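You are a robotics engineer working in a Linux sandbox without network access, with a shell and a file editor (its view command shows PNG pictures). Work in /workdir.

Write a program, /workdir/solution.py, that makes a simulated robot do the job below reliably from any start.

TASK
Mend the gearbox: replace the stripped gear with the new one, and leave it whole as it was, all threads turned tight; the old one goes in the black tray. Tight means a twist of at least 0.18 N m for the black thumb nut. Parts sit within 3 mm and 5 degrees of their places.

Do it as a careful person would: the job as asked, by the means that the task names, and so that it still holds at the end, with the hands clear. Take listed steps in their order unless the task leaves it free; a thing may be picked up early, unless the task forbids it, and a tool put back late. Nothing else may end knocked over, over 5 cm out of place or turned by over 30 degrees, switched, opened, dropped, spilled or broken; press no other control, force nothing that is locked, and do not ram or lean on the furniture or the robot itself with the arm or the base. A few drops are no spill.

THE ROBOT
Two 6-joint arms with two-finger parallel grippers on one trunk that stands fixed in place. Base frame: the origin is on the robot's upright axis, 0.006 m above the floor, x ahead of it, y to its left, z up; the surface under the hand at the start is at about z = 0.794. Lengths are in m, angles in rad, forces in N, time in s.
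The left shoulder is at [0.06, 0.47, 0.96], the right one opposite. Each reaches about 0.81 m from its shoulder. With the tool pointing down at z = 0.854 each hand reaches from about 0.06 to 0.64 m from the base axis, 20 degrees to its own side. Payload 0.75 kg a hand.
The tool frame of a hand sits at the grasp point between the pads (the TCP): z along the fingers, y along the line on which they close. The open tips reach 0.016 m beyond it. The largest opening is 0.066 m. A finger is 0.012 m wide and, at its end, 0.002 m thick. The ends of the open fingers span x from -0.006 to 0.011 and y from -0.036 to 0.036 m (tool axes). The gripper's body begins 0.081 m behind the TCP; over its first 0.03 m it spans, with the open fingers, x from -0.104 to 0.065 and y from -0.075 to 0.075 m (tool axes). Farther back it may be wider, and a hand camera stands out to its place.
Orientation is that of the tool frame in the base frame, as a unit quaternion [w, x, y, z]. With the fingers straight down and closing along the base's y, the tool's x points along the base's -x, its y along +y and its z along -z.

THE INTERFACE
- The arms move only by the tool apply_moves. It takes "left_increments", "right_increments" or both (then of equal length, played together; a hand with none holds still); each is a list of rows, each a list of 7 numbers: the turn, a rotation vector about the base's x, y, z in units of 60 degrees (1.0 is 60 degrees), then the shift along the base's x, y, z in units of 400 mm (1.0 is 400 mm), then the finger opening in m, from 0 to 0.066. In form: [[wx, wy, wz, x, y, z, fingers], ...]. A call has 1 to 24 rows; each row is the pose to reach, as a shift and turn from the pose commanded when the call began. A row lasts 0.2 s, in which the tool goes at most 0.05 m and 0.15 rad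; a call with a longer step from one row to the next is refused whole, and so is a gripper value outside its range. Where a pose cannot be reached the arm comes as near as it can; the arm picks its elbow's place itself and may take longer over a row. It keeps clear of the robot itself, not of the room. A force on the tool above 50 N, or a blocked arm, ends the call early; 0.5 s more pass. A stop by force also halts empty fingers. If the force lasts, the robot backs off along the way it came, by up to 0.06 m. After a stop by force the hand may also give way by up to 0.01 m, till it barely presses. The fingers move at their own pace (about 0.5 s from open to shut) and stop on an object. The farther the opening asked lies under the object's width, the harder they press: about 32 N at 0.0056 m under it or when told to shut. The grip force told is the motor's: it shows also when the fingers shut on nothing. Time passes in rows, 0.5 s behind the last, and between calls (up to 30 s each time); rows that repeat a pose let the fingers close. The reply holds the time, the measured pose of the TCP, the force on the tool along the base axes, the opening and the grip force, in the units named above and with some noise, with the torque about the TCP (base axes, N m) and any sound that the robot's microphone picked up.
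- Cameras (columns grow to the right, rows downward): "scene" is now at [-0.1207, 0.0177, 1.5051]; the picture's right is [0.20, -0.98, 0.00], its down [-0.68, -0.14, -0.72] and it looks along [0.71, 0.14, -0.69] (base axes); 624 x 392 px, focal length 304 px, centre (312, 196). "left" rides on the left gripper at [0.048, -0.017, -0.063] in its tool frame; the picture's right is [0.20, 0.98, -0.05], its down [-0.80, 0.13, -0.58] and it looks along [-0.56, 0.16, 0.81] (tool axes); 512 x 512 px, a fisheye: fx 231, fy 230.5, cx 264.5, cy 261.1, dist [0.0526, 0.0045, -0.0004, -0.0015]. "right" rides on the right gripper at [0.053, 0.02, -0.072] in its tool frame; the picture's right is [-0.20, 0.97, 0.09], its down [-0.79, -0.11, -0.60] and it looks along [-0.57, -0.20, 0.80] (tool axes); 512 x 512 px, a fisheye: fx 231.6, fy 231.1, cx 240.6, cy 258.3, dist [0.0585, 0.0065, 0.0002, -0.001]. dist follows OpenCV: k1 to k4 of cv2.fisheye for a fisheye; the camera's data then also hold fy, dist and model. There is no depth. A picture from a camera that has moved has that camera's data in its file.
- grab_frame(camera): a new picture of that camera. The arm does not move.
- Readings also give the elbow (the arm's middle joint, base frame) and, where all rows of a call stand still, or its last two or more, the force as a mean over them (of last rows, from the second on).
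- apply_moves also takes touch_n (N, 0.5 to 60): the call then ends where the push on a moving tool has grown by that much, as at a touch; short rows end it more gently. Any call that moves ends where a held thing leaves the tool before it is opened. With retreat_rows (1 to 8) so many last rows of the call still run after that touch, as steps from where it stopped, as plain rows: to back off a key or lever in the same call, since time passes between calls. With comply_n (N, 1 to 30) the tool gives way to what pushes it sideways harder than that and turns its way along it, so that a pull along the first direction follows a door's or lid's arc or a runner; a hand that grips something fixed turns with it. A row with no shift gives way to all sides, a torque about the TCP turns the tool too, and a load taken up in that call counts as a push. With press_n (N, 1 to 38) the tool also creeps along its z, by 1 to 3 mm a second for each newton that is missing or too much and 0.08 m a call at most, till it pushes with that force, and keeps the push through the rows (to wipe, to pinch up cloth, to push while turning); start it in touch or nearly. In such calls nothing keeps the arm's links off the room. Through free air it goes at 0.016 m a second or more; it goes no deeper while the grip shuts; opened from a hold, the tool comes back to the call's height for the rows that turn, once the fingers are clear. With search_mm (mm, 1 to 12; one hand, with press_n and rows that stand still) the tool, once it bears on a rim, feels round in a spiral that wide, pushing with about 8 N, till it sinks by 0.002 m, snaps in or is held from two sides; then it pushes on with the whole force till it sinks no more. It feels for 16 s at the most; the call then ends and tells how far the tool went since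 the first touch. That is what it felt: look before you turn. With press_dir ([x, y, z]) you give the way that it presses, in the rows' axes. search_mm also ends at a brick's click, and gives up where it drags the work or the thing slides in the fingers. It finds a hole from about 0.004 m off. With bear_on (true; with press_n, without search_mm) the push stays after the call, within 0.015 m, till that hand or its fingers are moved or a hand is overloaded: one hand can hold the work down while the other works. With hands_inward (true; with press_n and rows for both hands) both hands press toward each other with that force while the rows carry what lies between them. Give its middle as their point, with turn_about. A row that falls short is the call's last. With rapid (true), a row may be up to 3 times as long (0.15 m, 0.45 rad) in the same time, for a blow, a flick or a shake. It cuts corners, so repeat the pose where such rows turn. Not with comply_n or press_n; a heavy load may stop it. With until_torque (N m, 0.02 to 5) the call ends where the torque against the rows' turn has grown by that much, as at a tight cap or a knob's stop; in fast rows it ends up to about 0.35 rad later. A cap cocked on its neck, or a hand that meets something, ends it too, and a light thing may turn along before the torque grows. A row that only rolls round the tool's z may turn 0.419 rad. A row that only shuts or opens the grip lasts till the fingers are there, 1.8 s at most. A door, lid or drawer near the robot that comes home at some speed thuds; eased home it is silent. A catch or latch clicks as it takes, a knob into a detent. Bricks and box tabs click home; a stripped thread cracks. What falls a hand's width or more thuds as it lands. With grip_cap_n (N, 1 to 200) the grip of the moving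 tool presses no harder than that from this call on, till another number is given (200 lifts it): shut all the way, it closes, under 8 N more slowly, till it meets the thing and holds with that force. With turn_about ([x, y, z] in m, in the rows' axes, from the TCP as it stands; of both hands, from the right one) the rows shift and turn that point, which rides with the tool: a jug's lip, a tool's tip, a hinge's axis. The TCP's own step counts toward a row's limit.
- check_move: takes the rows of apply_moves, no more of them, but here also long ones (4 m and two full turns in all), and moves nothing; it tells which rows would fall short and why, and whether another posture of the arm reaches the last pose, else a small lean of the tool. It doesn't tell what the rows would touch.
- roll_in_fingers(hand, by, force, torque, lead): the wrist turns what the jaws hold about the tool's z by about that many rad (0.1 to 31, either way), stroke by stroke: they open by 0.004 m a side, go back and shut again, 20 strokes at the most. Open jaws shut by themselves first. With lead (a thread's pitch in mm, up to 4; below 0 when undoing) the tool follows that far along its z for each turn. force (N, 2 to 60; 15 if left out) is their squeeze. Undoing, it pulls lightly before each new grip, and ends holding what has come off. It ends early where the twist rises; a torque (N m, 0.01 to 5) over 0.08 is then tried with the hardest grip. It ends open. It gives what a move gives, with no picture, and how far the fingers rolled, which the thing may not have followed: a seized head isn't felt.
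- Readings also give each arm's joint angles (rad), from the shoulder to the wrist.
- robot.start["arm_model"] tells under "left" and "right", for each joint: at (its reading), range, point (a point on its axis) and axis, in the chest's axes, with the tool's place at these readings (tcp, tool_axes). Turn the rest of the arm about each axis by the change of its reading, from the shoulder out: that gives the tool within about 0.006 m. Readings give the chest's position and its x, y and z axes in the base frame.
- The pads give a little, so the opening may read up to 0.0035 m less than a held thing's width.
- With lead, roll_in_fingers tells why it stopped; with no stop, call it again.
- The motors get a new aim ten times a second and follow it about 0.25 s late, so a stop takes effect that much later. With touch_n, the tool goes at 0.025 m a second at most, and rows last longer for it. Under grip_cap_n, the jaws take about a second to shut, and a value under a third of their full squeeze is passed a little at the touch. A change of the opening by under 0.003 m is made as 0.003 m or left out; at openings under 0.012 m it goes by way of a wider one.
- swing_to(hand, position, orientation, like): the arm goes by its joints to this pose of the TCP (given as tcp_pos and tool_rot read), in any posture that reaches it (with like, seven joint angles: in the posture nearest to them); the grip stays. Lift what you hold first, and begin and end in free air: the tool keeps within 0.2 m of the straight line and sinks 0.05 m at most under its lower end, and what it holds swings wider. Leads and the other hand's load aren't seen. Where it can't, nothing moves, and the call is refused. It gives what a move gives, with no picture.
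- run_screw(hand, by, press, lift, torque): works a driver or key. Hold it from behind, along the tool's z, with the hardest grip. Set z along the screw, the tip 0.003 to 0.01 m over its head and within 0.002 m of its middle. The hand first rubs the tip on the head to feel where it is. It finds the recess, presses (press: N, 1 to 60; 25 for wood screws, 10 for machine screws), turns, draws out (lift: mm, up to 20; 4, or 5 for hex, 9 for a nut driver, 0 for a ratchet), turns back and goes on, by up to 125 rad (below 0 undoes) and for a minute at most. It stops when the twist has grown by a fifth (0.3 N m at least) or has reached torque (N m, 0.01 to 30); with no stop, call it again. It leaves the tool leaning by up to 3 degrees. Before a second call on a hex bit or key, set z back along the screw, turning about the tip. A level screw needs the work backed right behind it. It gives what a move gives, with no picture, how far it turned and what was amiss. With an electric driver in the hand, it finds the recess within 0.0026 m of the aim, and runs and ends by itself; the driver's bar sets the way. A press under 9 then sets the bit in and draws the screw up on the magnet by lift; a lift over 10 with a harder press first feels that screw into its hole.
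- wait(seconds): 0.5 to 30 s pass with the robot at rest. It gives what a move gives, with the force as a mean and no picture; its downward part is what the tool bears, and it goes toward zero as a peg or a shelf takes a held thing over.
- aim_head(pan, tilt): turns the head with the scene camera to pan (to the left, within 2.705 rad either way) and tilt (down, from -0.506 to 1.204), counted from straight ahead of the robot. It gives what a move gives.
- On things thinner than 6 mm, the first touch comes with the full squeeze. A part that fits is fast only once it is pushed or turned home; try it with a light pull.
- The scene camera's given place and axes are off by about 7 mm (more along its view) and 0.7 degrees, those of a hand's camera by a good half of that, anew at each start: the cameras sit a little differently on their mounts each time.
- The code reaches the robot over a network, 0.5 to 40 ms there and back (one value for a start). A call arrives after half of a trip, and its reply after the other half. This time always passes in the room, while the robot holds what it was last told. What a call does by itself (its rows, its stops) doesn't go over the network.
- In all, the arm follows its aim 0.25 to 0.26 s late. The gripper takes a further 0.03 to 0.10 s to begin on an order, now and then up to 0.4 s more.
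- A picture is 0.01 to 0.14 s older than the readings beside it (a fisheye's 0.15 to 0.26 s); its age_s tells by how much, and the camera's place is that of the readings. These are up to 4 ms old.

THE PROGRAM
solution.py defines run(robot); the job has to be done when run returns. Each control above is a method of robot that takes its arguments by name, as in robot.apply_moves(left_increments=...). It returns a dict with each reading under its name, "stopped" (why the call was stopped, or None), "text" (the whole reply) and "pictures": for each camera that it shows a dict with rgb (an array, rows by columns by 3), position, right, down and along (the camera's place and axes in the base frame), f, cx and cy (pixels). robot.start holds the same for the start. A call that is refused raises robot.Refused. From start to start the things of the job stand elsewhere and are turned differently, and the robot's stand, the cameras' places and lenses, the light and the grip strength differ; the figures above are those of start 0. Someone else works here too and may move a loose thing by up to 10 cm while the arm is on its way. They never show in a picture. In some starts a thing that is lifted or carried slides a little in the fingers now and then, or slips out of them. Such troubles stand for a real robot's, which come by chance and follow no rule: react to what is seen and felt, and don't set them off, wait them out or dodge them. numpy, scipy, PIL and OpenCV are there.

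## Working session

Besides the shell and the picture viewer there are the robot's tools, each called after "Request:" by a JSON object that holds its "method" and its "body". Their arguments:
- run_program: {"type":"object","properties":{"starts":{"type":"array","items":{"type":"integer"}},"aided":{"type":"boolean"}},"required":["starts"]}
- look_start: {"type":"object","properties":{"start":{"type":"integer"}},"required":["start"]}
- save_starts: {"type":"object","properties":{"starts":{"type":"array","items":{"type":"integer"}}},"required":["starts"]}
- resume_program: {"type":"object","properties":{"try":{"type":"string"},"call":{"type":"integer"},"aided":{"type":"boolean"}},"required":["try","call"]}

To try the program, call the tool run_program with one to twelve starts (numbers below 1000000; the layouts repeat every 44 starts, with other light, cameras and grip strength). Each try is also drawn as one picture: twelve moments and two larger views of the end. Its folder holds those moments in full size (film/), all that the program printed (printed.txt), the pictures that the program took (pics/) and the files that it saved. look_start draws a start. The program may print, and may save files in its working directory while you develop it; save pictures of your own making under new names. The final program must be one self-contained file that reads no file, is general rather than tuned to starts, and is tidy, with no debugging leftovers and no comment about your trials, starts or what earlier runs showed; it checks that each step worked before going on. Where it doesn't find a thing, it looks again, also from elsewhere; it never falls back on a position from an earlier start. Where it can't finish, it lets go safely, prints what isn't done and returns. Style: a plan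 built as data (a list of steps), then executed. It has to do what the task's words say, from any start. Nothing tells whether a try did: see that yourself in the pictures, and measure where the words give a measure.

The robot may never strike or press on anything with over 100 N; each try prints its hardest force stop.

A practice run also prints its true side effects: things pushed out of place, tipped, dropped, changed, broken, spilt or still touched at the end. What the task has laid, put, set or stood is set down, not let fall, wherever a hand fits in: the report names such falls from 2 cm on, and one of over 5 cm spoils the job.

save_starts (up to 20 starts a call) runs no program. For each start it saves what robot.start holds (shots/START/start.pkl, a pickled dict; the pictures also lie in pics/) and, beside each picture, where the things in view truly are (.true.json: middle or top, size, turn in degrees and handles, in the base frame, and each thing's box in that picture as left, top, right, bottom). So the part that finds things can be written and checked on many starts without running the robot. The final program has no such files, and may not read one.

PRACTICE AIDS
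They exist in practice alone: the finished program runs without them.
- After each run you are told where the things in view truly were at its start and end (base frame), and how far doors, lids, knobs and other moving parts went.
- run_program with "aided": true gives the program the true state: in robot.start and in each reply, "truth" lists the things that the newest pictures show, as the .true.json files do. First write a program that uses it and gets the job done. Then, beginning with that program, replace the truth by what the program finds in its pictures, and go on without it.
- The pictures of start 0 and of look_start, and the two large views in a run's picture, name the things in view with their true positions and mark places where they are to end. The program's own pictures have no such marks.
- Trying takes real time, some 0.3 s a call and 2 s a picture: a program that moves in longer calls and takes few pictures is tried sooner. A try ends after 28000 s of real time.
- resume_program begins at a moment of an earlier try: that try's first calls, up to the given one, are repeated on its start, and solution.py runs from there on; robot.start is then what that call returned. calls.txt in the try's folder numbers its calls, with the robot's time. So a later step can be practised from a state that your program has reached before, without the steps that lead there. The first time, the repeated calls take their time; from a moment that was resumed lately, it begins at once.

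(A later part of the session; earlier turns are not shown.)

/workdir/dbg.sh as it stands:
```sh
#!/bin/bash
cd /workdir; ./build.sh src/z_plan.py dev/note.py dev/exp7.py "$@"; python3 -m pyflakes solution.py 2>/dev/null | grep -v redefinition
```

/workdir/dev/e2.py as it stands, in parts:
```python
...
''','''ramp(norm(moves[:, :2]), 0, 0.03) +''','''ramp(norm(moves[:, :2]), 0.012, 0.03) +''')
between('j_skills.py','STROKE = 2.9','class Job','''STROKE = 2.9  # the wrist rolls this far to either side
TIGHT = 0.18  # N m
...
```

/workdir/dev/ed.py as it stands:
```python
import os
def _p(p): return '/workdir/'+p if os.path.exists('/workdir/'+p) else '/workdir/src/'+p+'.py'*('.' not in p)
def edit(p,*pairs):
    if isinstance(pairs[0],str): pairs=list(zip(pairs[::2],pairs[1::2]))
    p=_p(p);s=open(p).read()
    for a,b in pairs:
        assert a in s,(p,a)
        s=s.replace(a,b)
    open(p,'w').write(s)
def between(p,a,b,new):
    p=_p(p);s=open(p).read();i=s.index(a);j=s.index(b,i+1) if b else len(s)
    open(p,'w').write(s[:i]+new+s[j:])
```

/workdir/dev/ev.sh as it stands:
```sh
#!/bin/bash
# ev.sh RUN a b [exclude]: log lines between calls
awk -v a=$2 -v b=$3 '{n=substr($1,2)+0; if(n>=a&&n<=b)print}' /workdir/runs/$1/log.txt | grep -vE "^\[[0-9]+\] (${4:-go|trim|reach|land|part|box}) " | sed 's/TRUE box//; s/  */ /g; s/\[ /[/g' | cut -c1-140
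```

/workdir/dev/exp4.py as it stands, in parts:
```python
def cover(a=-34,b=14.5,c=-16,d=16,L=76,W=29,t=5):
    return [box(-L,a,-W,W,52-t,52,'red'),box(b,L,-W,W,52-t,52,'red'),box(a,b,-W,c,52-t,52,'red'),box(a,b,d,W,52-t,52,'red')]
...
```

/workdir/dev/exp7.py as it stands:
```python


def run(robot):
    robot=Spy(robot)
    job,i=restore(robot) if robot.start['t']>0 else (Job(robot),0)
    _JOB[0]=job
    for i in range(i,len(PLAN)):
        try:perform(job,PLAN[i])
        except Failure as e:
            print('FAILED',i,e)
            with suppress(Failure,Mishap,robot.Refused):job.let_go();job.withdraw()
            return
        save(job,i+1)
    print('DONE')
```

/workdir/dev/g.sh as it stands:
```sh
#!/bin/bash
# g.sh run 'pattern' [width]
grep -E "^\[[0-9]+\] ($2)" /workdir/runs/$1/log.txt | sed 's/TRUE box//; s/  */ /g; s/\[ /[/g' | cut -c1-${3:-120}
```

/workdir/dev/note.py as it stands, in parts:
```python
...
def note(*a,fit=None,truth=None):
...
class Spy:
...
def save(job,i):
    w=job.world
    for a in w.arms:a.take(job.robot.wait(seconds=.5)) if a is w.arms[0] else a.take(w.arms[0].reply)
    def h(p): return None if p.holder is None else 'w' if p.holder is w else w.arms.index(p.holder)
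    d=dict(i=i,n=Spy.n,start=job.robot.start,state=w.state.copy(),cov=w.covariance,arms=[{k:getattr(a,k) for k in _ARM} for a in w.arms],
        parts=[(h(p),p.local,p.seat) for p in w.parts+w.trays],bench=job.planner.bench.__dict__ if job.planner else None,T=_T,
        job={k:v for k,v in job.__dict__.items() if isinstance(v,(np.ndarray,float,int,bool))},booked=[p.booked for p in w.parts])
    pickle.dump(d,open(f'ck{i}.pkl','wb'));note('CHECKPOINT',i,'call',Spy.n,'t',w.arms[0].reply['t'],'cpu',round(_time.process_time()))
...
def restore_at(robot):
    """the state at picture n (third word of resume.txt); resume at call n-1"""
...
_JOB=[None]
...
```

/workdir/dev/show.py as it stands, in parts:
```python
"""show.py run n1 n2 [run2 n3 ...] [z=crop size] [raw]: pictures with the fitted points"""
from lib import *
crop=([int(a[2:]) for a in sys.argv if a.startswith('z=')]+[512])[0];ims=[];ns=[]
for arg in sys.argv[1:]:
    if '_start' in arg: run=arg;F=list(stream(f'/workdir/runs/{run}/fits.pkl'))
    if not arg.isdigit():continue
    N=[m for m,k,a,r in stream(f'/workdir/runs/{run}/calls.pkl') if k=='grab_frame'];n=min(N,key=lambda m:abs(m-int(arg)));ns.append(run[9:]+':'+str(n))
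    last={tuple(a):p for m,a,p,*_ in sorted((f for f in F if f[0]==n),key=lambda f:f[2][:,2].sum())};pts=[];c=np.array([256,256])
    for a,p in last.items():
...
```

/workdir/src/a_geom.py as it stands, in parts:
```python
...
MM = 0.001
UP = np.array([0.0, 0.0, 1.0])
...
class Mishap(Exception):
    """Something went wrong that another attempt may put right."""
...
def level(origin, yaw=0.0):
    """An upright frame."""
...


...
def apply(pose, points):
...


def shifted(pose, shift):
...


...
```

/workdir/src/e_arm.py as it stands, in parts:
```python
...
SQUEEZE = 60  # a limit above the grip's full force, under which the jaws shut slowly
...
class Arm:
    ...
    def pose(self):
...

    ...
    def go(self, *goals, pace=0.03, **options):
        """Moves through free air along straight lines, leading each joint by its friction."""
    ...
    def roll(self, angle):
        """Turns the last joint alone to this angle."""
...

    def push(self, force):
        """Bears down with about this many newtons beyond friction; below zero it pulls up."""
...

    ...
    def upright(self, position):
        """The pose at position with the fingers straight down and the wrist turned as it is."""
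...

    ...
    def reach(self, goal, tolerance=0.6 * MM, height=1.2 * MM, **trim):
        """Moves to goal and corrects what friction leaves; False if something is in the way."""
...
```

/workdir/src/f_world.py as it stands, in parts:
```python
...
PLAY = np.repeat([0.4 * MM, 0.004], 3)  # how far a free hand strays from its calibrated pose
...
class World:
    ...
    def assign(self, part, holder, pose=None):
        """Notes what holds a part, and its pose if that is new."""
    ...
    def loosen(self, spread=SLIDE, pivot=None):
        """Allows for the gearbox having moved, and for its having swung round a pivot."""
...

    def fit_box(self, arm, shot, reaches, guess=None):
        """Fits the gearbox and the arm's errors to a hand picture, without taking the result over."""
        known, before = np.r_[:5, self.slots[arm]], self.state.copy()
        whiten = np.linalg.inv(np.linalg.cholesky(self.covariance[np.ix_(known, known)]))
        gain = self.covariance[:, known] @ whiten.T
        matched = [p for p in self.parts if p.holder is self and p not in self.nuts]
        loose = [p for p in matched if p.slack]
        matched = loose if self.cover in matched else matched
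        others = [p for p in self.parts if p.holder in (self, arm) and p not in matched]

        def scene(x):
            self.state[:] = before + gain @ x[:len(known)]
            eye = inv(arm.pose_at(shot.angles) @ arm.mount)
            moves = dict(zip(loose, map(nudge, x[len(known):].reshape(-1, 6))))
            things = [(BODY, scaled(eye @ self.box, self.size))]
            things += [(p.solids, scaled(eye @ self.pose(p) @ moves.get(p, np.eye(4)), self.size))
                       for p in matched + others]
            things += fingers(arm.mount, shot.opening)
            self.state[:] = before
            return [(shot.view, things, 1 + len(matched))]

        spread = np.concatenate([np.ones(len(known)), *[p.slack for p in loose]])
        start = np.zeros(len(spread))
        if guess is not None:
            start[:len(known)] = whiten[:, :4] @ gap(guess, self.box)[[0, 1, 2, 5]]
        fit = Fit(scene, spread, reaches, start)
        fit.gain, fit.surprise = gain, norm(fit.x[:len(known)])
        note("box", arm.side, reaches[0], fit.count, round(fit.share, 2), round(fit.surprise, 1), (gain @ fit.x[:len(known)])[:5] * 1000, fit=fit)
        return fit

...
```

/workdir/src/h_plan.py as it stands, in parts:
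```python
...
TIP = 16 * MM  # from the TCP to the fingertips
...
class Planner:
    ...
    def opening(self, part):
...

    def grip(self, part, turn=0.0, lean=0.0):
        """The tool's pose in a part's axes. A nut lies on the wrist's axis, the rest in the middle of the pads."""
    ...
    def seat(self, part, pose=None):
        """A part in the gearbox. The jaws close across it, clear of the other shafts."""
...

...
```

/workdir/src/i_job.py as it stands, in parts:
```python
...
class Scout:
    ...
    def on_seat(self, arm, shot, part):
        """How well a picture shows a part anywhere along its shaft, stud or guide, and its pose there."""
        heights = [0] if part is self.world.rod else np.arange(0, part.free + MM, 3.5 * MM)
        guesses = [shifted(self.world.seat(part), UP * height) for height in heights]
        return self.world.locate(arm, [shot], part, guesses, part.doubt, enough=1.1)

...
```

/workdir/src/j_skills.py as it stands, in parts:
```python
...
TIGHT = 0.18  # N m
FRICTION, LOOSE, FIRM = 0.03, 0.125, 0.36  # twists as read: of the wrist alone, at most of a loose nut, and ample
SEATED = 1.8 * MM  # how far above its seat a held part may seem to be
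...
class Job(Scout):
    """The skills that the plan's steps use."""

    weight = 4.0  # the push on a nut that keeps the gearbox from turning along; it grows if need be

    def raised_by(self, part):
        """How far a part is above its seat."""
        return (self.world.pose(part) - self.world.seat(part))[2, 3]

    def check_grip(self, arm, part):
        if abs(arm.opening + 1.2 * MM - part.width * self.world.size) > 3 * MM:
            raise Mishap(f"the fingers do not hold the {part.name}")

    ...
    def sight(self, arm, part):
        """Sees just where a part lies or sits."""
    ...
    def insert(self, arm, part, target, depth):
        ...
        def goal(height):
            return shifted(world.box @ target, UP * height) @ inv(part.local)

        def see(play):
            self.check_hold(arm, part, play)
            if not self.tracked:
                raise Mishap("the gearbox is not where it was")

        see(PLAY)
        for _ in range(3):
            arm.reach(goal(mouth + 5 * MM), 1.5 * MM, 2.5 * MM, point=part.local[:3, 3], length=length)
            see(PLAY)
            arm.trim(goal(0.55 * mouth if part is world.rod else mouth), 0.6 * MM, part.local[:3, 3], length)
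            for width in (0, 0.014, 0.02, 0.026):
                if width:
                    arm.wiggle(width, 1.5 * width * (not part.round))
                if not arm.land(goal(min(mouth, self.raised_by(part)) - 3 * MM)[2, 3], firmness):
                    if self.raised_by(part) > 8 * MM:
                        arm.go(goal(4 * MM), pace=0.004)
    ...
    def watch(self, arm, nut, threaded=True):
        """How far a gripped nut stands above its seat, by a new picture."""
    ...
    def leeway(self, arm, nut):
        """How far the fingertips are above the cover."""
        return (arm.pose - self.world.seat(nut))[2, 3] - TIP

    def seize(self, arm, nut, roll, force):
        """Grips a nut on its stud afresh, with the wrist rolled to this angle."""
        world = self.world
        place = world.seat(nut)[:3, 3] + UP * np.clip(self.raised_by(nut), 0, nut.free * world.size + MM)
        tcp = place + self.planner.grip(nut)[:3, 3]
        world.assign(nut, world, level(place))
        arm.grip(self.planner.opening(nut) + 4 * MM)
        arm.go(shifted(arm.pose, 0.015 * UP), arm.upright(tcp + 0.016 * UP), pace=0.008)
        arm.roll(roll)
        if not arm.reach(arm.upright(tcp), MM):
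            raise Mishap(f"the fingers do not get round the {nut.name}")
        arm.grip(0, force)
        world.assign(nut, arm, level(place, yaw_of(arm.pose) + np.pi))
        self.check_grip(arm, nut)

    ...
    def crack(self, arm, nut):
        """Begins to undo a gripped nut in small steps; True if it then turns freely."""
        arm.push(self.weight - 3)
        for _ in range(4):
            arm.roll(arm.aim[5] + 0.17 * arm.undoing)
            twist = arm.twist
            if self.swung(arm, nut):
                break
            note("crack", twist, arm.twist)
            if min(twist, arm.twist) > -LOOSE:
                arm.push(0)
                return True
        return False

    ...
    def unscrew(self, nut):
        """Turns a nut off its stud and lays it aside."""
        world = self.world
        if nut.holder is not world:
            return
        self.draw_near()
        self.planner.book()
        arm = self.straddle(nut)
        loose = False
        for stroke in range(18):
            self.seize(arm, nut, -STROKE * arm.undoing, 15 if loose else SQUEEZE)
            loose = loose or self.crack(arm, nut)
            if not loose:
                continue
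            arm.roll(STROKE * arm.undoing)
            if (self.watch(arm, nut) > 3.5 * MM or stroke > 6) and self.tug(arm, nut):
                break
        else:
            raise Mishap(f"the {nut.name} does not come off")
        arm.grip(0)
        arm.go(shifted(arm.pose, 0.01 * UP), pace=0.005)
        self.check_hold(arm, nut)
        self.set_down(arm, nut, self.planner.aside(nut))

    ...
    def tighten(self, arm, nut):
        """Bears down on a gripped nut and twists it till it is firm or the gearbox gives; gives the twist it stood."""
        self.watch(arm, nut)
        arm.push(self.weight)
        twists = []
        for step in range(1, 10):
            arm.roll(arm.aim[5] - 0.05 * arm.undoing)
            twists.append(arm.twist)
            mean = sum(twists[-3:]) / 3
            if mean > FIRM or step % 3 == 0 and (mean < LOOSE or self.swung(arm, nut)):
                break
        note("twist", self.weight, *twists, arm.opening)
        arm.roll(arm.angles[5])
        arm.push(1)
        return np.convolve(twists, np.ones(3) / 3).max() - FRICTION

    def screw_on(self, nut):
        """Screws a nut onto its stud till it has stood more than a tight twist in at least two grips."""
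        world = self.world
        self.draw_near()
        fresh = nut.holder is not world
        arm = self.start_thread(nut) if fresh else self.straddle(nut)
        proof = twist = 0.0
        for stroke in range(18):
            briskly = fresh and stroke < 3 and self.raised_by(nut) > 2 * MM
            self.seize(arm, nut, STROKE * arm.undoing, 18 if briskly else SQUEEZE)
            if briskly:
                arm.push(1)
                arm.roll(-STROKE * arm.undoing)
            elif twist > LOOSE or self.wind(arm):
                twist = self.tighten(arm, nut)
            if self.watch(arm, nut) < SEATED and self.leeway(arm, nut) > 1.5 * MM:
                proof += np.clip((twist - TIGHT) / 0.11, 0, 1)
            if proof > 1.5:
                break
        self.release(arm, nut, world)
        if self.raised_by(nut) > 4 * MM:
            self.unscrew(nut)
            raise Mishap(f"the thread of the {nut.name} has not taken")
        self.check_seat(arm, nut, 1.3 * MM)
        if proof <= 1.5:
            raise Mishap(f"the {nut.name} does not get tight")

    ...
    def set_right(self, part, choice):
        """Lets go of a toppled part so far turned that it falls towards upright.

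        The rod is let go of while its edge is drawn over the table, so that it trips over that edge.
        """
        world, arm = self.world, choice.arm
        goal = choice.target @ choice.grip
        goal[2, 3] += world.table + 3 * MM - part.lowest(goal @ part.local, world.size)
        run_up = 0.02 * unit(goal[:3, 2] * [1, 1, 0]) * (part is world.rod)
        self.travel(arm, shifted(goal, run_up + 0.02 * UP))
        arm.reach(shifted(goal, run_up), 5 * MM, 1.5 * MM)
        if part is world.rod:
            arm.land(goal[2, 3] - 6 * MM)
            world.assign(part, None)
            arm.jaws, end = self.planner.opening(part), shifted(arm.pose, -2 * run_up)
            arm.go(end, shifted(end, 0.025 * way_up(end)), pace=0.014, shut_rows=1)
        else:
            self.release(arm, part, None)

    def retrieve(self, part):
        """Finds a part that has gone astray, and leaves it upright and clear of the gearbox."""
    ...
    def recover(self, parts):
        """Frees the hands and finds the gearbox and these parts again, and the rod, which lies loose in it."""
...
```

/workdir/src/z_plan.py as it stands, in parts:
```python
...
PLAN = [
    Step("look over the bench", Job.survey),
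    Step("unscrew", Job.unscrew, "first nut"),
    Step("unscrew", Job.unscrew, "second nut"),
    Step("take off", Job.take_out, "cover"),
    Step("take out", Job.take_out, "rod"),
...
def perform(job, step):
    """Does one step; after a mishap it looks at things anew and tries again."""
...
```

```bash
cd /workdir/runs; for r in 035_* 037_*; do [ $r = 037_start230 -o $r = 037_start192 ] && continue; python3 - $r <<'E'
import sys,re
r=sys.argv[1];o='';last=None;sw=0
for l in open(r+'/log.txt'):
    w=l.split()
    if len(w)>1 and w[1]=='nut': last=w
    if len(w)>1 and w[1]=='twist':
        o+=f" | w{float(w[2]):.0f} "+','.join('%.0f'%(float(x)*100) for x in w[3:-1])+f" L{float(last[-2]):.0f}"+('S' if abs(float(last[-1]))>.05 else '')
print(r[-3:],o[:330])
E
done
```

```text
176  | w4 24,30,22,24,21,20,19,27,32 L2 | w4 -3,19,20 L6 | w4 23,21,22,16,12,16,28,28,29 L5 | w4 6,15,18,30,30,23,28,19,20 L4 | w4 17,17,20,27,29,34,39,38 L2 | w4 21,17,16,27,33,37,35,17,21 L4
177  | w4 31,27,37,35,42 L4 | w4 22,24,23,24,33,40,43 L4 | w4 26,26,24,25,31,32,39,36,40 L1 | w4 32,41,33,38 L7 | w4 19,33,39,27,38,33,29,21,23 L2 | w4 15,17,30,35,32,34,30,27,21 L1 | w4 18,19,28,34,47 L3
178  | w6 28,24,28,29,28,34,38,35,29 L4S | w6 19,26,29,32,24,27,25,24,27 L1 | w6 24,20,13,15,20,27,27,25,29 L1 | w6 30,32,29,22,19,13,17,24,27 L1 | w6 23,28,38,31,17,20,21,31,33 L5 | w6 20,18,27,30,34,34,34,39,38 L3 | w6 25,35,30,28,28,21,24,19,23 L1 | w6 9,20,22,30,28,28,25,23,22 L2
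179 
180  | w4 23,25,25,34,37,36,30,36,40 L5 | w4 34,38,38 L5 | w4 21,26,31,36,35,39 L2 | w4 39,41,45 L4
181 
182  | w4 23,22,30,21,32,36,40 L3 | w4 33,32,29,31,40,42 L7 | w4 24,22,28,28,36,38,40 L5 | w4 34,33,34,21,39,34,45 L1 | w4 35,22,42,42,18,30,38,41 L6
183 
184  | w4 14,16,23,21,22,28,28,28,27 L5 | w4 12,11,8 L4 | w4 22,26,29,21,20,6,16,20,19 L1 | w4 15,15,10,19,22,20,30,29,29 L4 | w4 20,17,12,2,16,13 L6 | w4 22,21,13,14,15,22,26,30,25 L2 | w4 25,27,23,21,31,22,27,21,17 L-0 | w4 21,27,30,24,19,14,20,23,27 L2 | w4 17,23,24,20,26,15,15,16,21 L3 | w4 14,22,23,21,6,14,18,19,10 L6 | w4 24,1
185  | w6 19,25,25,33,29,33,32,33,37 L1S | w7 16,18,28,33,35,34 L4S | w7 15,16,14,18,27,31,32,41,35 L3 | w7 16,17,25,23,24,24,20,27,26 L3 | w7 17,23,24,28,20,33,29,15,20 L1 | w7 19,15,22,26,34,32,41,34,38 L2 | w7 25,27,27,22,22,25,10,20,30 L1 | w7 16,23,33,30,27,25,20,15,16 L3
186  | w4 14,15,17,12,13,20,17,22,21 L-0 | w4 29,26,23,23,18,9,15,16,21 L5 | w4 16,36,23,33,17,11,29,28,29 L1 | w4 24,28,29,26,21,17,19,27,11 L4 | w4 21,24,32,29,29,31,18,25,28 L2 | w4 14,24,22,23,28,28,29,30,17 L2 | w4 24,20,18,17,15,15,29,38,34 L-0 | w4 23,25,25,27,19,16,12,26,26 L3 | w4 21,23,26,25,24,20,16,12,17 L2
187  | w4 20,24,27,32,29,39,39,39 L4 | w4 30,16,28,30,37,41,42 L6 | w4 23,24,29,33,37,38 L5 | w4 18,30,35,39,40 L5
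188  | w4 20,26,31,33,31,38,43 L6 | w4 32,28,33,41,44 L5 | w4 14,19,25,27,27,30,35,37,40 L3 | w4 23,23,25,28,39,39,45 L4
189  | w4 17,21,27,33,33,36,30,30,24 L1 | w4 26,21,15,20,17,10,16,19,11 L1 | w4 18,19,4,14,9,24,25,27,7 L5 | w4 27,29,25,28,22,18,18,14,20 L1 | w4 16,25,34,35,30,24,24,8,16 L4 | w4 14,24,26,31,29,24,23,17,16 L2 | w4 12,13,18,19,19,15,16,19,19 L1 | w4 17,24,32,32,33,32,16,15,17 L5 | w4 13,15,13,27,31,33,30,13,19 L3
190  | w4 25,33,32,32,30,28,25,24,34 L3 | w4 16,10,17,25,37,33,33,27,20 L3 | w4 27,31,32,34,24,22,26,27,27 L1 | w4 20,16,16,23,25,36,35,30,13 L3 | w4 24,21,26,25,28,37,44 L2
191  | w4 20,27,27,30,26,20,18,32,35 L3 | w4 36,29,19,30,32,34,9,6,11 L5 | w4 21,20,27,31,32,38,36,38 L5 | w4 31,27,23,24,36,38,45 L3
193  | w4 22,28,33,36,35,37 L3 | w4 36,36,33,36,37,46 L4 | w4 22,26,27,30,29,29,34,38,39 L4 | w4 33,39,42 L6
194  | w4 24,29,39,41 L4 | w4 37,40,30,32,27,26,34,44,45 L4 | w4 15,19,21,23,34,34,39,40 L6 | w4 41,46,47 L7
195  | w4 17,16,22,21,31,32,38,38 L4 | w4 25,22,28,33,38,46 L3 | w4 16,20,21,27,26,40,38,36 L3 | w4 38,38,42 L5
225  | w4 22,26,20,16,16,22,28,33,37 L2 | w4 3,16,25,27,23,22,20,16,16 L3 | w4 4,9,21 L4 | w4 26,24,21,15,16,24,31,40,43 L2 | w4 13,12,23,19,29,33,30,34,35 L6 | w4 11,10,11 L3 | w4 20,38,36,30,21,22,30,28,25 L3
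227 
228  | w4 16,15,19,29,27,31,30,28,28 L2 | w4 27,26,23,21,22,21,20,22,26 L1 | w4 13,20,22,32,23,23,21,18,16 L3 | w4 10,17,26,28,28,24,30,29,23 L4 | w4 24,23,30,33,32,37,36,38 L2 | w4 27,23,28,21,20,15,20,26,38 L4
```

```bash
cd /workdir/dev; ./ev.sh 037_start230 2902 3060 'go|trim|reach|land|box|merits' | cut -c1-120 | head -60; python3 show.py 037_start230 2907 2930 2980 2990 z=300;  ./g.sh 037_start230 'drag '
```

```text
[2907] look True
[2907] part rod 37 0.14 [2.8 0. -0. -0.1 0.3 2.9 7. ]
[2907] part rod 37 0.14 [2.8 0. -0. -0.1 0.3 3. 7.2]
[2907] part rod 37 0.14 [2.8 0. -0. -0.1 0.3 3. 7.1]
[2907] part rod 36 0.14 [2.9 -1.6 -0. 0.6 1.3 -0.4 6.9]
[2907] MISHAP the rod is not where it was
[2912] part rod 39 0.21 [-2.4 0. 0. -0.1 0.1 -7.5 4.9]
[2912] on_seat rod 0.21
[2916] part rod 70 0.11 [0.5 -0.7 1.2 2.9 87.3 -30. 0. ]
[2916] part rod 67 0.09 [0.2 -2.1 1.3 -41.5 170.3 -90.5 0. ]
[2916] part rod 73 0.03 [-2.8 0.2 -5.9 21.5 229.4 -7.1 -0. ]
[2916] part rod 72 0.07 [0.6 -2.7 3. -61.2 -34.6 -124. 0. ]
[2916] part rod 73 0.11 [0.6 -1.9 3.2 -26.8 -96.5 -105.2 0. ]
[2916] part rod 72 0.1 [-0.9 -2.4 0.1 1.1 9.9 -31.8 0. ]
[2916] part rod 70 0.1 [0.1 0.8 -0.6 62.4 41.1 -15.1 -0. ]
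[2916] part rod 67 0.06 [-1.3 -0.5 -2.2 -37.6 59.9 -135. 0. ]
[2916] part rod 64 0.09 [-3.6 -1.7 -6.1 32.1 171.6 -24.2 0. ]
[2916] part rod 71 0.06 [0.8 -3.2 3.6 -64. -7.8 -115.5 0. ]
[2916] part rod 73 0.1 [1.6 1.1 2.4 84.3 -92.3 -10.7 0. ]
[2916] part rod 72 0.1 [-0.1 -0.7 0.4 -14.6 -18.3 76.8 0. ]
[2916] part rod 70 0.09 [-0.6 -2.1 0.1 -40.1 56.5 -97.4 -0. ]
[2916] part rod 68 0.09 [-1.5 -0.9 -2. 72.4 61.9 -101.5 0. ]
[2916] part rod 73 0.08 [-2.9 -0.1 -5.6 -9.5 137.4 10.5 -0. ]
[2916] part rod 72 0.08 [0.3 -1.6 1.9 30.1 -57.1 -93.5 0. ]
[2916] part rod 72 0.08 [1. -1.3 2.9 -73.4 -91.2 -24.4 0. ]
[2916] part rod 74 0.11 [-0.3 0.7 -1. 94.3 -22.8 -80.8 0. ]
[2916] part rod 71 0.08 [-0.3 -0.1 -0.8 -7.8 26.8 -12. -0. ]
[2916] part rod 65 0.03 [-1.7 0.1 -3.1 -16.6 13. -116.1 -0. ]
[2916] part rod 73 0.05 [-3.4 -1.7 -5.8 -21.5 132.4 -50.2 -0. ]
[2916] part rod 62 0.05 [1.1 -0.8 2.5 -17.8 -10.6 38.6 0. ]
[2916] part rod 74 0.07 [1.3 0.3 2.3 -11.3 -81.1 19. 0. ]
[2916] part rod 72 0.08 [-0.4 -2. 0.3 12.9 -33.5 -89.8 -0. ]
[2916] part rod 68 0.07 [-0.2 0.2 -0.7 11.4 28.9 -10. 0. ]
[2916] part rod 70 0.07 [-1.8 1.4 -4. -6.7 33.3 -109.7 0. ]
[2916] part rod 72 0.07 [-2.8 0.3 -5.9 12.4 124.1 -50.3 -0. ]
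[2916] part rod 75 0.09 [1.4 1.2 1.5 -32.4 -18.8 -82.8 -0. ]
[2916] part rod 71 0.08 [0.8 -1.1 2.3 -26.1 -81.3 -63.5 0. ]
[2916] part rod 75 0.12 [-0.1 0.2 -0.5 49.7 -92.9 -80. 0. ]
[2916] part rod 58 0.19 [-3.1 -4.6 2.2 -50.8 27.1 -78.7 0. ]
[2916] part rod 53 0.04 [-2.8 -1.7 0.6 6.6 -25. 68.2 -0. ]
[2916] part rod 56 0.02 [-0.2 -3. -0.2 -2.4 -4.9 23.2 -0. ]
[2916] part rod 56 0.05 [-5.7 -1.8 1.5 19.8 3. 25.9 -0. ]
[2916] part rod 56 0.11 [-5.1 -1.3 1.5 18.8 14.6 61.9 -0. ]
[2916] part rod 63 0.05 [-1.8 -1.2 0.3 -12. -58.6 60.3 -0. ]
[2916] part rod 61 0.1 [-2.6 -2. 0.7 14.4 -48.9 90.9 -0. ]
[2916] part rod 63 0.13 [-3.1 -2.4 0.6 3.4 21.9 63.4 -0. ]
[2916] part rod 53 0.06 [-10.7 -1.5 3.4 -62.8 -117. 194.8 -0. ]
[2916] part rod 61 0.02 [0.2 -1.6 -0.4 9.3 -10.2 69.4 -0. ]
[2916] part rod 61 0.2 [-5.7 -0.9 1.5 -17.7 -44.7 -34.3 -0. ]
[2916] part rod 76 0.04 [-2.1 -1. 0.6 6.1 -67.5 -37.8 0. ]
[2916] part rod 63 0.08 [-3. -1.3 1. 15.1 31. -27. 0. ]
[2916] part rod 65 0.03 [-2.6 -1.5 0.5 1.8 -34.5 106.7 -0. ]
[2916] part rod 60 0.02 [-1.2 1. 0.5 -33.3 -35.7 79.6 -0. ]
[2916] part rod 65 0.08 [-5.7 -0.6 1.8 -6.8 -12.9 -11. 0. ]
[2916] part rod 60 0.1 [-5. -1.5 1.1 26.4 -120.9 48.5 -0. ]
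[2916] part rod 73 0.03 [-0.9 0.1 0. -17.8 -48.9 85.3 -0. ]
[2916] part rod 59 0.19 [-3.4 -4.6 1.4 0.8 31.3 -56.2 -0. ]
[2916] part rod 64 0.02 [0.5 -2.4 -0.7 -4.3 -13.9 72.9 -0. ]
[2916] part rod 60 0.05 [-5.5 -2.1 1.8 8.8 -116. 3.2 0. ]
[2916] part rod 58 0.02 [0.3 -1.5 -0.4 7.7 -3.6 30.5 -0. ]
[52] drag right 1.83 [0.2 -0. 3.1] [-40. -80. 0. 0. 0. 0.]
[1089] drag right 0.42 [0. 0. 3.1] [46.5 -65.8 0. 0. 0. 1073.6]
[1369] drag right 0.43 [0. 0. 3.1] [26. -64. 0. 0. 0. 1206.8]
[1848] drag right 2.49 [-0.2 0. 3.1] [-12.6 -89.7 0. 0. 0. 1868.6]
[2413] drag right 0.6 [0. 0. 3.1] [-5. 48.4 0. 0. 0. 1479.1]
[2849] drag right 1.43 [0.2 -0. 3.1] [15.1 173.3 0. 0. 0. 1698.6]
```

View /workdir/dev/m.png

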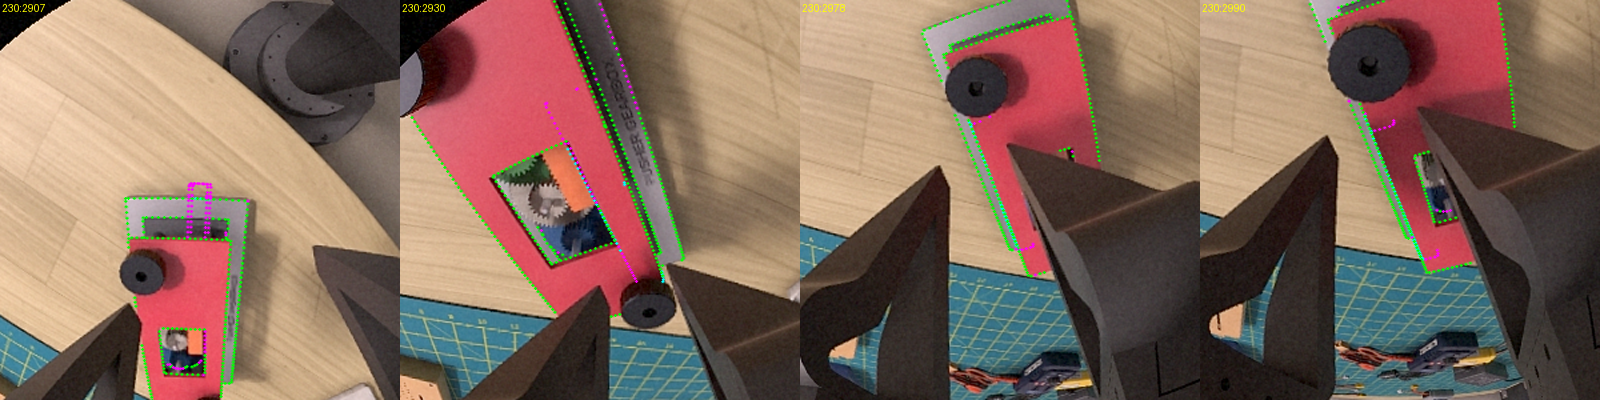

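```bash
cd /workdir/runs; for r in 030_* 035_* 037_*; do echo -n "${r: -3}: $(grep -E '^\[[0-9]+\] (align|drag |CHECKPOINT 1[025] )' $r/log.txt | sed 's/[][]//g' | awk '$2=="align"{printf "%.0f ",$3-55.5} $2=="drag"{printf "D "} $2=="CHECKPOINT"{printf "|"}');  "; done; echo
```

```text
160: |-1 ||-1 ;  161: |-2 -2 -0 ||-1 ;  162: D |1 |D |0 ;  163: |2 ||2 -0 ;  164: ;  166: D |-2 -1 |D |0 ;  168: D |-2 0 |D |-1 ;  169: ;  170: |-0 ||-1 ;  172: D |1 |D |0 ;  173: D D |2 -1 |D |1 ;  175: D |-0 |D |-1 ;  176: D |-4 0 |D |-1 ;  177: D |1 |D |1 ;  178: |-1 ||-2 ;  179: D ;  180: |-1 ||-0 ;  181: D ;  182: |-2 -0 ||-0 ;  183: D ;  184: |0 ||-0 ;  185: |-2 2 -0 |D |1 ;  186: D |2 -0 |D |-3 -0 ;  187: D |-3 4 2 |D |-1 ;  188: D |1 |D |1 ;  189: |-1 ||-2 -0 ;  190: |1 ||1 ;  191: |-0 ||0 ;  192: D |-2 0 |D |-1 ;  193: |-3 -1 ||-1 ;  194: |-0 ||-0 ;  195: |1 ||1 ;  225: D |0 |D |-1 ;  227: D |1 ;  228: |0 ||-1 ;  230: D |3 2 -0 |D D D D D |;  
```

```bash
cd /workdir; cp -r src src_bak12; cd dev; python3 - <<'E'
from ed import *
edit('j_skills',
'''        """How far a part is above its seat."""
        return (self.world.pose(part) - self.world.seat(part))[2, 3]
''','''        """How far a part is above its seat, where it is gripped."""
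        return apply(self.world.pose(part) - self.world.seat(part), part.grip * [1, 1, 0])[2]
''',
'''        see(PLAY)
        for _ in range(3):
''','''        see(PLAY)
        for depth in depth + np.arange(3) * 0.6 * MM:
''',
'''        place = world.seat(nut)[:3, 3] + UP * np.clip(self.raised_by(nut), 0, nut.free * world.size + MM)
        tcp = place + self.planner.grip(nut)[:3, 3]
        world.assign(nut, world, level(place))
        arm.grip(self.planner.opening(nut) + 4 * MM)
        arm.go(shifted(arm.pose, 0.015 * UP), arm.upright(tcp + 0.016 * UP), pace=0.008)
        arm.roll(roll)
        if not arm.reach(arm.upright(tcp), MM):
            raise Mishap(f"the fingers do not get round the {nut.name}")
''','''        height, lift = np.clip(self.raised_by(nut), 0, nut.free * world.size + MM), self.planner.grip(nut)[:3, 3]
        world.assign(nut, world, shifted(world.seat(nut), UP * height))
        arm.grip(self.planner.opening(nut) + 4 * MM)
        arm.go(shifted(arm.pose, 0.015 * UP), arm.upright(world.pose(nut)[:3, 3] + lift + 0.016 * UP), pace=0.008)
        arm.roll(roll)
        if strained:
            world.loosen()
            self.sight(arm, nut)
        place = world.pose(nut)[:3, 3]
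        if not arm.reach(arm.upright(place + lift), MM):
            raise Mishap(f"the fingers do not get round the {nut.name}")
''',
'''    def seize(self, arm, nut, roll, force):
        """Grips a nut on its stud afresh, with the wrist rolled to this angle."""
''','''    def seize(self, arm, nut, roll, force, strained):
        """Grips a nut on its stud afresh, with the wrist rolled to this angle; after a strain it looks first."""
''',
'''15 if loose else SQUEEZE)
''','''15 if loose else SQUEEZE, stroke and not loose)
''',
'''18 if briskly else SQUEEZE)
''','''18 if briskly else SQUEEZE, twist > 0)
''',
'''        twists = []
        for step in range(1, 10):
            arm.roll(arm.aim[5] - 0.05 * arm.undoing)
            twists.append(arm.twist)
            mean = sum(twists[-3:]) / 3
            if mean > FIRM or step % 3 == 0 and (mean < LOOSE or self.swung(arm, nut)):
                break
        note("twist", self.weight, *twists, arm.opening)
        arm.roll(arm.angles[5])
        arm.push(1)
        return np.convolve(twists, np.ones(3) / 3).max() - FRICTION
''','''        twists, stood = [], LOOSE
        for step in range(1, 13):
            arm.roll(arm.aim[5] - 0.05 * arm.undoing)
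            twists.append(arm.twist)
            most = np.convolve(twists, np.ones(3) / 3).max()
            if most > FIRM or step % 3 == 0:
                swung = self.swung(arm, nut)
                if self.leeway(arm, nut) < 1.3 * MM:
                    break  # the fingertips rub on the cover
                stood = most
                if swung or most > FIRM or most < LOOSE and step > 3:
                    break
        note("twist", self.weight, *twists, stood)
        arm.roll(arm.angles[5])
        arm.push(1)
        return stood - FRICTION
''',
'''            if self.watch(arm, nut) < SEATED and self.leeway(arm, nut) > 1.5 * MM:
                proof += np.clip((twist - TIGHT) / 0.11, 0, 1)
''','''            if self.watch(arm, nut) < SEATED:
                proof += np.clip((twist - TIGHT) / 0.04, 0, 1)
''',
'''            else:
                world.assign(part, None)
                self.retrieve(part)
''','''            elif part is not world.rod or world.cover.holder is not world:
                world.assign(part, None)
                self.retrieve(part)
''')
edit('i_job','''        heights = [0] if part is self.world.rod else np.arange(0, part.free + MM, 3.5 * MM)
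        guesses = [shifted(self.world.seat(part), UP * height) for height in heights]
''','''        if part is self.world.rod:
            guesses = [self.world.seat(part) @ level((x * MM, 0, 0)) for x in (0, -7, 7, -14)]
        else:
            guesses = [shifted(self.world.seat(part), UP * z) for z in np.arange(0, part.free + MM, 3.5 * MM)]
''')
edit('f_world','''        others = [p for p in self.parts if p.holder in (self, arm) and p not in matched]
''','''        others = [p for p in self.parts if (p.holder in (self, arm) or p is self.cover) and p not in matched]
''')
E
grep -n "def apply" -A4 ../src/a_geom.py; cat > exp13.py <<'E'


def run(robot):
    robot=Spy(robot);job,i=restore_at(robot);_JOB[0]=job
    job.recover([p for p in job.world.parts if p.name==PLAN[i].part])
    for i in range(i,len(PLAN)):perform(job,PLAN[i]);save(job,i+1)
    print('DONE')
E
cd ..; echo "037_start227 11 765" > dev/resume.txt; ./dbg.sh dev/exp13.py
```

```text
51:def apply(pose, points):
52-    return np.asarray(points, float) @ pose[:3, :3].T + pose[:3, 3]
53-
54-
55-def shifted(pose, shift):
```

```bash
cd /workdir; sed -i 's/twists, stood = \[\], LOOSE/twists, stood = [], TIGHT/' src/j_skills.py; ./dbg.sh dev/exp13.py; echo built
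```

```text
built
```

Request:
{"method": "resume_program", "body": {"try": "037_start227", "call": 764}}

```text
start 227: the program ran to its end; ended at 1809 s after 789 calls; force stops 0; side effects: none; picture: runs/039_start227/film.png
truly, at the start (base frame, m): gearbox middle [0.459, 0.083, 0.83], turned -75.0 degrees; new gear middle [0.553, 0.281, 0.815], turned 89.0 degrees; green gear middle [0.469, 0.068, 0.837], turned -75.0 degrees; orange pusher rod middle [0.464, 0.031, 0.84], turned -75.0 degrees; red gearbox cover middle [0.459, 0.083, 0.848], turned -75.0 degrees; black thumb nut middle [0.427, 0.135, 0.858], turned 83.0 degrees; black thumb nut middle [0.491, 0.034, 0.859], turned 124.0 degrees; stripped gear middle [0.462, 0.093, 0.83], turned -75.0 degrees; black tray top [0.525, -0.14, 0.806], turned -102.0 degrees; white spares tray middle [0.543, 0.281, 0.807], turned -97.0 degrees; black tray middle [0.525, -0.14, 0.814], turned -102.0 degrees
truly, at the end (base frame, m): gearbox middle [0.464, 0.091, 0.83], turned -76.0 degrees; blue gear middle [0.461, 0.127, 0.824], turned -76.0 degrees; new gear middle [0.468, 0.101, 0.83], turned 43.0 degrees; green gear middle [0.474, 0.077, 0.837], turned -66.0 degrees; orange pusher rod middle [0.469, 0.039, 0.84], turned -76.0 degrees; red gearbox cover middle [0.464, 0.091, 0.848], turned -76.0 degrees; black thumb nut middle [0.433, 0.144, 0.857], turned -68.0 degrees; black thumb nut middle [0.495, 0.042, 0.857], turned -31.0 degrees; stripped gear middle [0.525, -0.141, 0.815], turned 117.0 degrees; black tray top [0.526, -0.14, 0.806], turned -102.0 degrees
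truly, parts that move: left flywheel turns from 0 (shut) to 360 (open) degrees: 0 at the start, 0 to 0 on the way, 0 at the end; right flywheel turns from 0 (shut) to 360 (open) degrees: 0 at the start, 0 to 0 on the way, 0 at the end; magazine follower slides from 0 (shut) to 63 (open) mm: -0 at the start, -0 to -0 on the way, -0 at the end; charge current dial turns from 0 (shut) to 250 (open) degrees: 90.3 at the start, 90.3 to 90.3 on the way, 90.3 at the end; charger start button slides from 0 (shut) to 2 (open) mm: -0 at the start, -0 to -0 on the way, -0 at the end; upper feed lip turns from 0 (shut) to 10 (open) degrees: -0 at the start, -0 to -0 on the way, -0 at the end
screw on the second nut: the second nut is not where it was
DONE
```

```bash
cd /workdir/dev; ./g.sh 039_start227 'MISHAP|CHECK|twist|on_seat|retrieve|inspect|seated' 130
```

```text
[772] on_seat cover 0.88
[772] on_seat rod 0.96
[817] seated cover [-0.6 -0.2 -0.1 2.6 -1.4 2.2]
[818] CHECKPOINT 12 call 818 t 1066.8 cpu 7
[1037] twist 4.0 0.16 0.21 0.28 0.18
[1068] twist 4.0 0.23 0.22 0.19 0.29 0.28 0.39 0.36 0.35 0.37
[1101] twist 4.0 0.23 0.17 0.19 0.17 0.24 0.34 0.36 0.36 0.37 0.36
[1110] seated first nut [-0.4 -0.1 -0.9 0.7 -5.1 0. ]
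[1111] CHECKPOINT 13 call 1111 t 1349.8 cpu 16
[1117] MISHAP the second nut is not where it was
[1123] on_seat second nut 0.18
[1141] inspect second nut 0.98 [451.5 258.5 800.7] 1.57
[1334] twist 4.0 0.22 0.24 0.2 0.21 0.2 0.12 0.22
[1362] twist 4.0 0.16 0.19 0.2 0.18 0.15 0.29 0.18
[1383] twist 4.0 0.27 0.23 0.17 0.18
[1408] twist 4.0 0.25 0.2 0.17 0.15 0.19 0.24 0.21
[1446] twist 4.0 0.21 0.27 0.12 0.21 0.24 0.26 0.28 0.33 0.12 0.14 0.27 0.27 0.29
[1467] twist 4.0 0.27 0.2 0.22 0.18
[1505] twist 4.0 0.23 0.27 0.25 0.16 0.19 0.23 0.3 0.35 0.37 0.35 0.17 0.17 0.36
[1514] seated second nut [-0.4 -0.2 -1.4 -0.8 -5.2 0. ]
[1515] CHECKPOINT 14 call 1515 t 1763.6 cpu 49
[1545] CHECKPOINT 15 call 1545 t 1799.5 cpu 51
[1551] CHECKPOINT 16 call 1551 t 1804.7 cpu 51
[1553] CHECKPOINT 17 call 1553 t 1809.4 cpu 51
```

```bash
cd /workdir/dev; ./ev.sh 039_start227 1320 1470 'go|trim|land|box|merits|part|look' | cut -c1-100
```

```text
[1323] nut -0.04 0.97 [-1.5 0.4 20.5] 4.47 0.0098
[1329] nut 0.08 0.95 [-1.2 0.3 17.6] 1.69 -0.0024
[1334] nut -0.65 1.0 [-1. 0.1 16.7] 0.0758 -0.0161
[1334] twist 4.0 0.22 0.24 0.2 0.21 0.2 0.12 0.22
[1338] nut -0.87 0.97 [-1.2 0.2 16.8] -0.0354 0.0011
[1345] reach [-1.4 0.4 -0.6 24.4 38.6 -1.2] [-2.5 9.3 -9. 4. 4. -4. ]
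[1347] reach [-0.3 1.4 -14.9 20.5 29.4 0.9] [-2.5 22. -9. 4. 4. -4. ]
[1348] reach [0.8 0.3 -0.3 2.2 2.7 2.4] [-2.5 22. -9. 4. 4. -3.2]
[1351] nut -1.06 0.92 [0.3 -0.2 20.1] 2.99 -0.008
[1357] nut -0.8 0.92 [-0.6 -0.1 18.9] 2.08 0.0026
[1362] nut -1.52 1.0 [-1. -0.2 17.8] 0.27 0.0041
[1362] twist 4.0 0.16 0.19 0.2 0.18 0.15 0.29 0.18
[1366] nut -1.66 1.0 [-1. -0.1 17.9] 0.23 0.0001
[1373] reach [-1.6 -0. -1.2 1.5 -0.3 -1.2] [2.5 19.2 9. 0.7 -4. 4. ]
[1374] reach [-0.7 0.2 1.3 -1.9 3. -2.8] [1.9 -19.2 9. 1.1 -1.4 -0.3]
[1377] nut -1.25 0.92 [-0.1 -0.2 18.9] 1.69 0.0009
[1383] nut -1.01 0.95 [-0.3 -0.2 17.9] 0.89 -0.0012
[1383] twist 4.0 0.27 0.23 0.17 0.18
[1387] nut -0.98 0.95 [-0.4 -0.1 17.9] 0.89 -0.0007
[1394] reach [-0.4 0.3 -0.1 -3.3 -3.7 -2.1] [0. 16.1 9. 1.3 -4. 1.4]
[1397] nut -1.29 0.95 [0. -0.1 20. ] 2.67 -0.0047
[1403] nut -0.72 0.97 [-0.1 -0.2 18.1] 1.43 0.0082
[1408] nut -1.82 1.0 [-0.7 -0.2 17.3] -0.51 -0.0001
[1408] twist 4.0 0.25 0.2 0.17 0.15 0.19 0.24 0.21
[1412] nut -1.84 1.0 [-0.7 -0.2 17.4] -0.45 -0.0018
[1419] reach [2.3 0.4 -1.5 -6.6 -2. 1. ] [-2.3 22. 9. 4. -4. -4. ]
[1420] reach [1.8 0.9 1. -4.6 -0. 1. ] [-2.5 21.1 7.2 4. -4. -4. ]
[1422] reach [-1.2 -0. -0.4 2.4 4.4 -0.4] [-1.4 9. -9. 4. 4. 2.1]
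[1425] nut -0.58 0.87 [-1.3 -0.3 21.7] 5.13 0.0044
[1431] nut -1.19 0.92 [-2. -0.2 21.3] 4.16 -0.0007
[1436] nut -1.53 0.97 [-2.6 -0.1 20.6] 3.12 0.0021
[1441] nut -1.56 1.0 [-3.7 -0.2 20.2] 2.69 0.0013
[1446] nut -1.49 1.0 [-5. -0.2 19.9] 2.47 -0.0013
[1446] twist 4.0 0.21 0.27 0.12 0.21 0.24 0.26 0.28 0.33 0.12 0.14 0.27 0.27 0.29
[1450] nut -1.32 1.0 [-5. -0.2 19.8] 2.58 -0.0004
[1457] reach [-1.1 -2.4 -2.6 -12.5 4.6 -2.9] [2.5 22. 9. 4. -4. -1.8]
[1458] reach [0.2 -0.1 0.5 -2.6 2.1 -3.6] [1.1 22. 7.4 4. -2.7 -4. ]
[1461] nut -0.88 0.92 [0.3 -0.2 19.3] 2.45 -0.0062
[1467] nut -1.08 0.95 [-0.3 -0.1 18.3] 1.17 0.0097
[1467] twist 4.0 0.27 0.2 0.22 0.18
```

```bash
cd /workdir/dev; python3 - <<'E'
from ed import *
edit('j_skills',
'''    weight = 4.0  # the push on a nut that keeps the gearbox from turning along; it grows if need be
''','''    weight = 3.0  # the push on a nut: enough to keep the gearbox from turning along, too little to slide down it
''',
'arm.push(self.weight - 3)','arm.push(max(self.weight - 3, 1))',
'''        return (arm.pose - self.world.seat(nut))[2, 3] - TIP
''','''        return (arm.pose - self.world.seat(nut))[2, 3] - TIP - min(self.raised_by(nut), 0)
''',
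'''                if self.leeway(arm, nut) < 1.3 * MM:
                    break  # the fingertips rub on the cover
''','''                if self.leeway(arm, nut) < 1.3 * MM:  # the fingertips would rub on the cover
                    self.weight = max(self.weight - 1, 1)
                    break
''')
E
cd ..; echo "037_start230 12" > dev/resume.txt; ./dbg.sh; echo built
```

```text
built
```

Request:
{"method": "resume_program", "body": {"try": "037_start230", "call": 706}}

```text
start 230: the program ran to its end; ended at 1469 s after 601 calls; force stops 0; side effects: none; picture: runs/040_start230/film.png
truly, at the start (base frame, m): gearbox middle [0.431, -0.034, 0.825], turned -148.0 degrees; blue gear middle [0.464, -0.021, 0.819], turned -148.0 degrees; new gear middle [0.456, 0.2, 0.81], turned 109.0 degrees; green gear middle [0.42, -0.048, 0.832], turned -148.0 degrees; orange pusher rod middle [0.383, -0.054, 0.835], turned -148.0 degrees; red gearbox cover middle [0.431, -0.034, 0.843], turned -148.0 degrees; black thumb nut middle [0.472, 0.012, 0.853], turned 18.0 degrees; black thumb nut middle [0.393, -0.079, 0.853], turned 20.0 degrees; stripped gear middle [0.442, -0.034, 0.825], turned -148.0 degrees; black tray top [0.419, -0.279, 0.801], turned -110.0 degrees; white spares tray middle [0.46, 0.181, 0.803], turned -111.0 degrees; black tray middle [0.419, -0.279, 0.809], turned -110.0 degrees; gearbox leaflet middle [0.464, 0.473, 0.93], turned -98.0 degrees; charge current dial middle [0.724, 0.078, 0.833], turned to 3.1 degrees (shut 0.0, open 250.0); yellow pack main plug middle [0.694, 0.246, 0.805], turned 65.0 degrees
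truly, at the end (base frame, m): gearbox middle [0.417, -0.05, 0.825], turned -148.0 degrees; blue gear middle [0.45, -0.035, 0.819], turned -146.0 degrees; new gear middle [0.428, -0.049, 0.825], turned -130.0 degrees; green gear middle [0.406, -0.063, 0.832], turned -134.0 degrees; orange pusher rod middle [0.37, -0.07, 0.835], turned -148.0 degrees; red gearbox cover middle [0.418, -0.05, 0.843], turned -148.0 degrees; black thumb nut middle [0.458, -0.003, 0.852], turned 156.0 degrees; black thumb nut middle [0.38, -0.094, 0.852], turned 136.0 degrees; stripped gear middle [0.419, -0.281, 0.81], turned -154.0 degrees; black tray top [0.419, -0.279, 0.801], turned -110.0 degrees; gearbox leaflet middle [0.464, 0.473, 0.93], turned -98.0 degrees; black tray middle [0.419, -0.279, 0.809], turned -110.0 degrees
truly, parts that move: charge current dial turns from 0 (shut) to 250 (open) degrees: 3.1 at the start, 3.1 to 3.1 on the way, 3.1 at the end; upper feed lip turns from 0 (shut) to 10 (open) degrees: -0 at the start, -0 to -0 on the way, -0 at the end; left flywheel turns from 0 (shut) to 360 (open) degrees: 0 at the start, 0 to 0 on the way, 0 at the end; right flywheel turns from 0 (shut) to 360 (open) degrees: 0 at the start, 0 to 0 on the way, 0 at the end; magazine follower slides from 0 (shut) to 66 (open) mm: -0 at the start, -0 to -0 on the way, -0 at the end
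DONE
```

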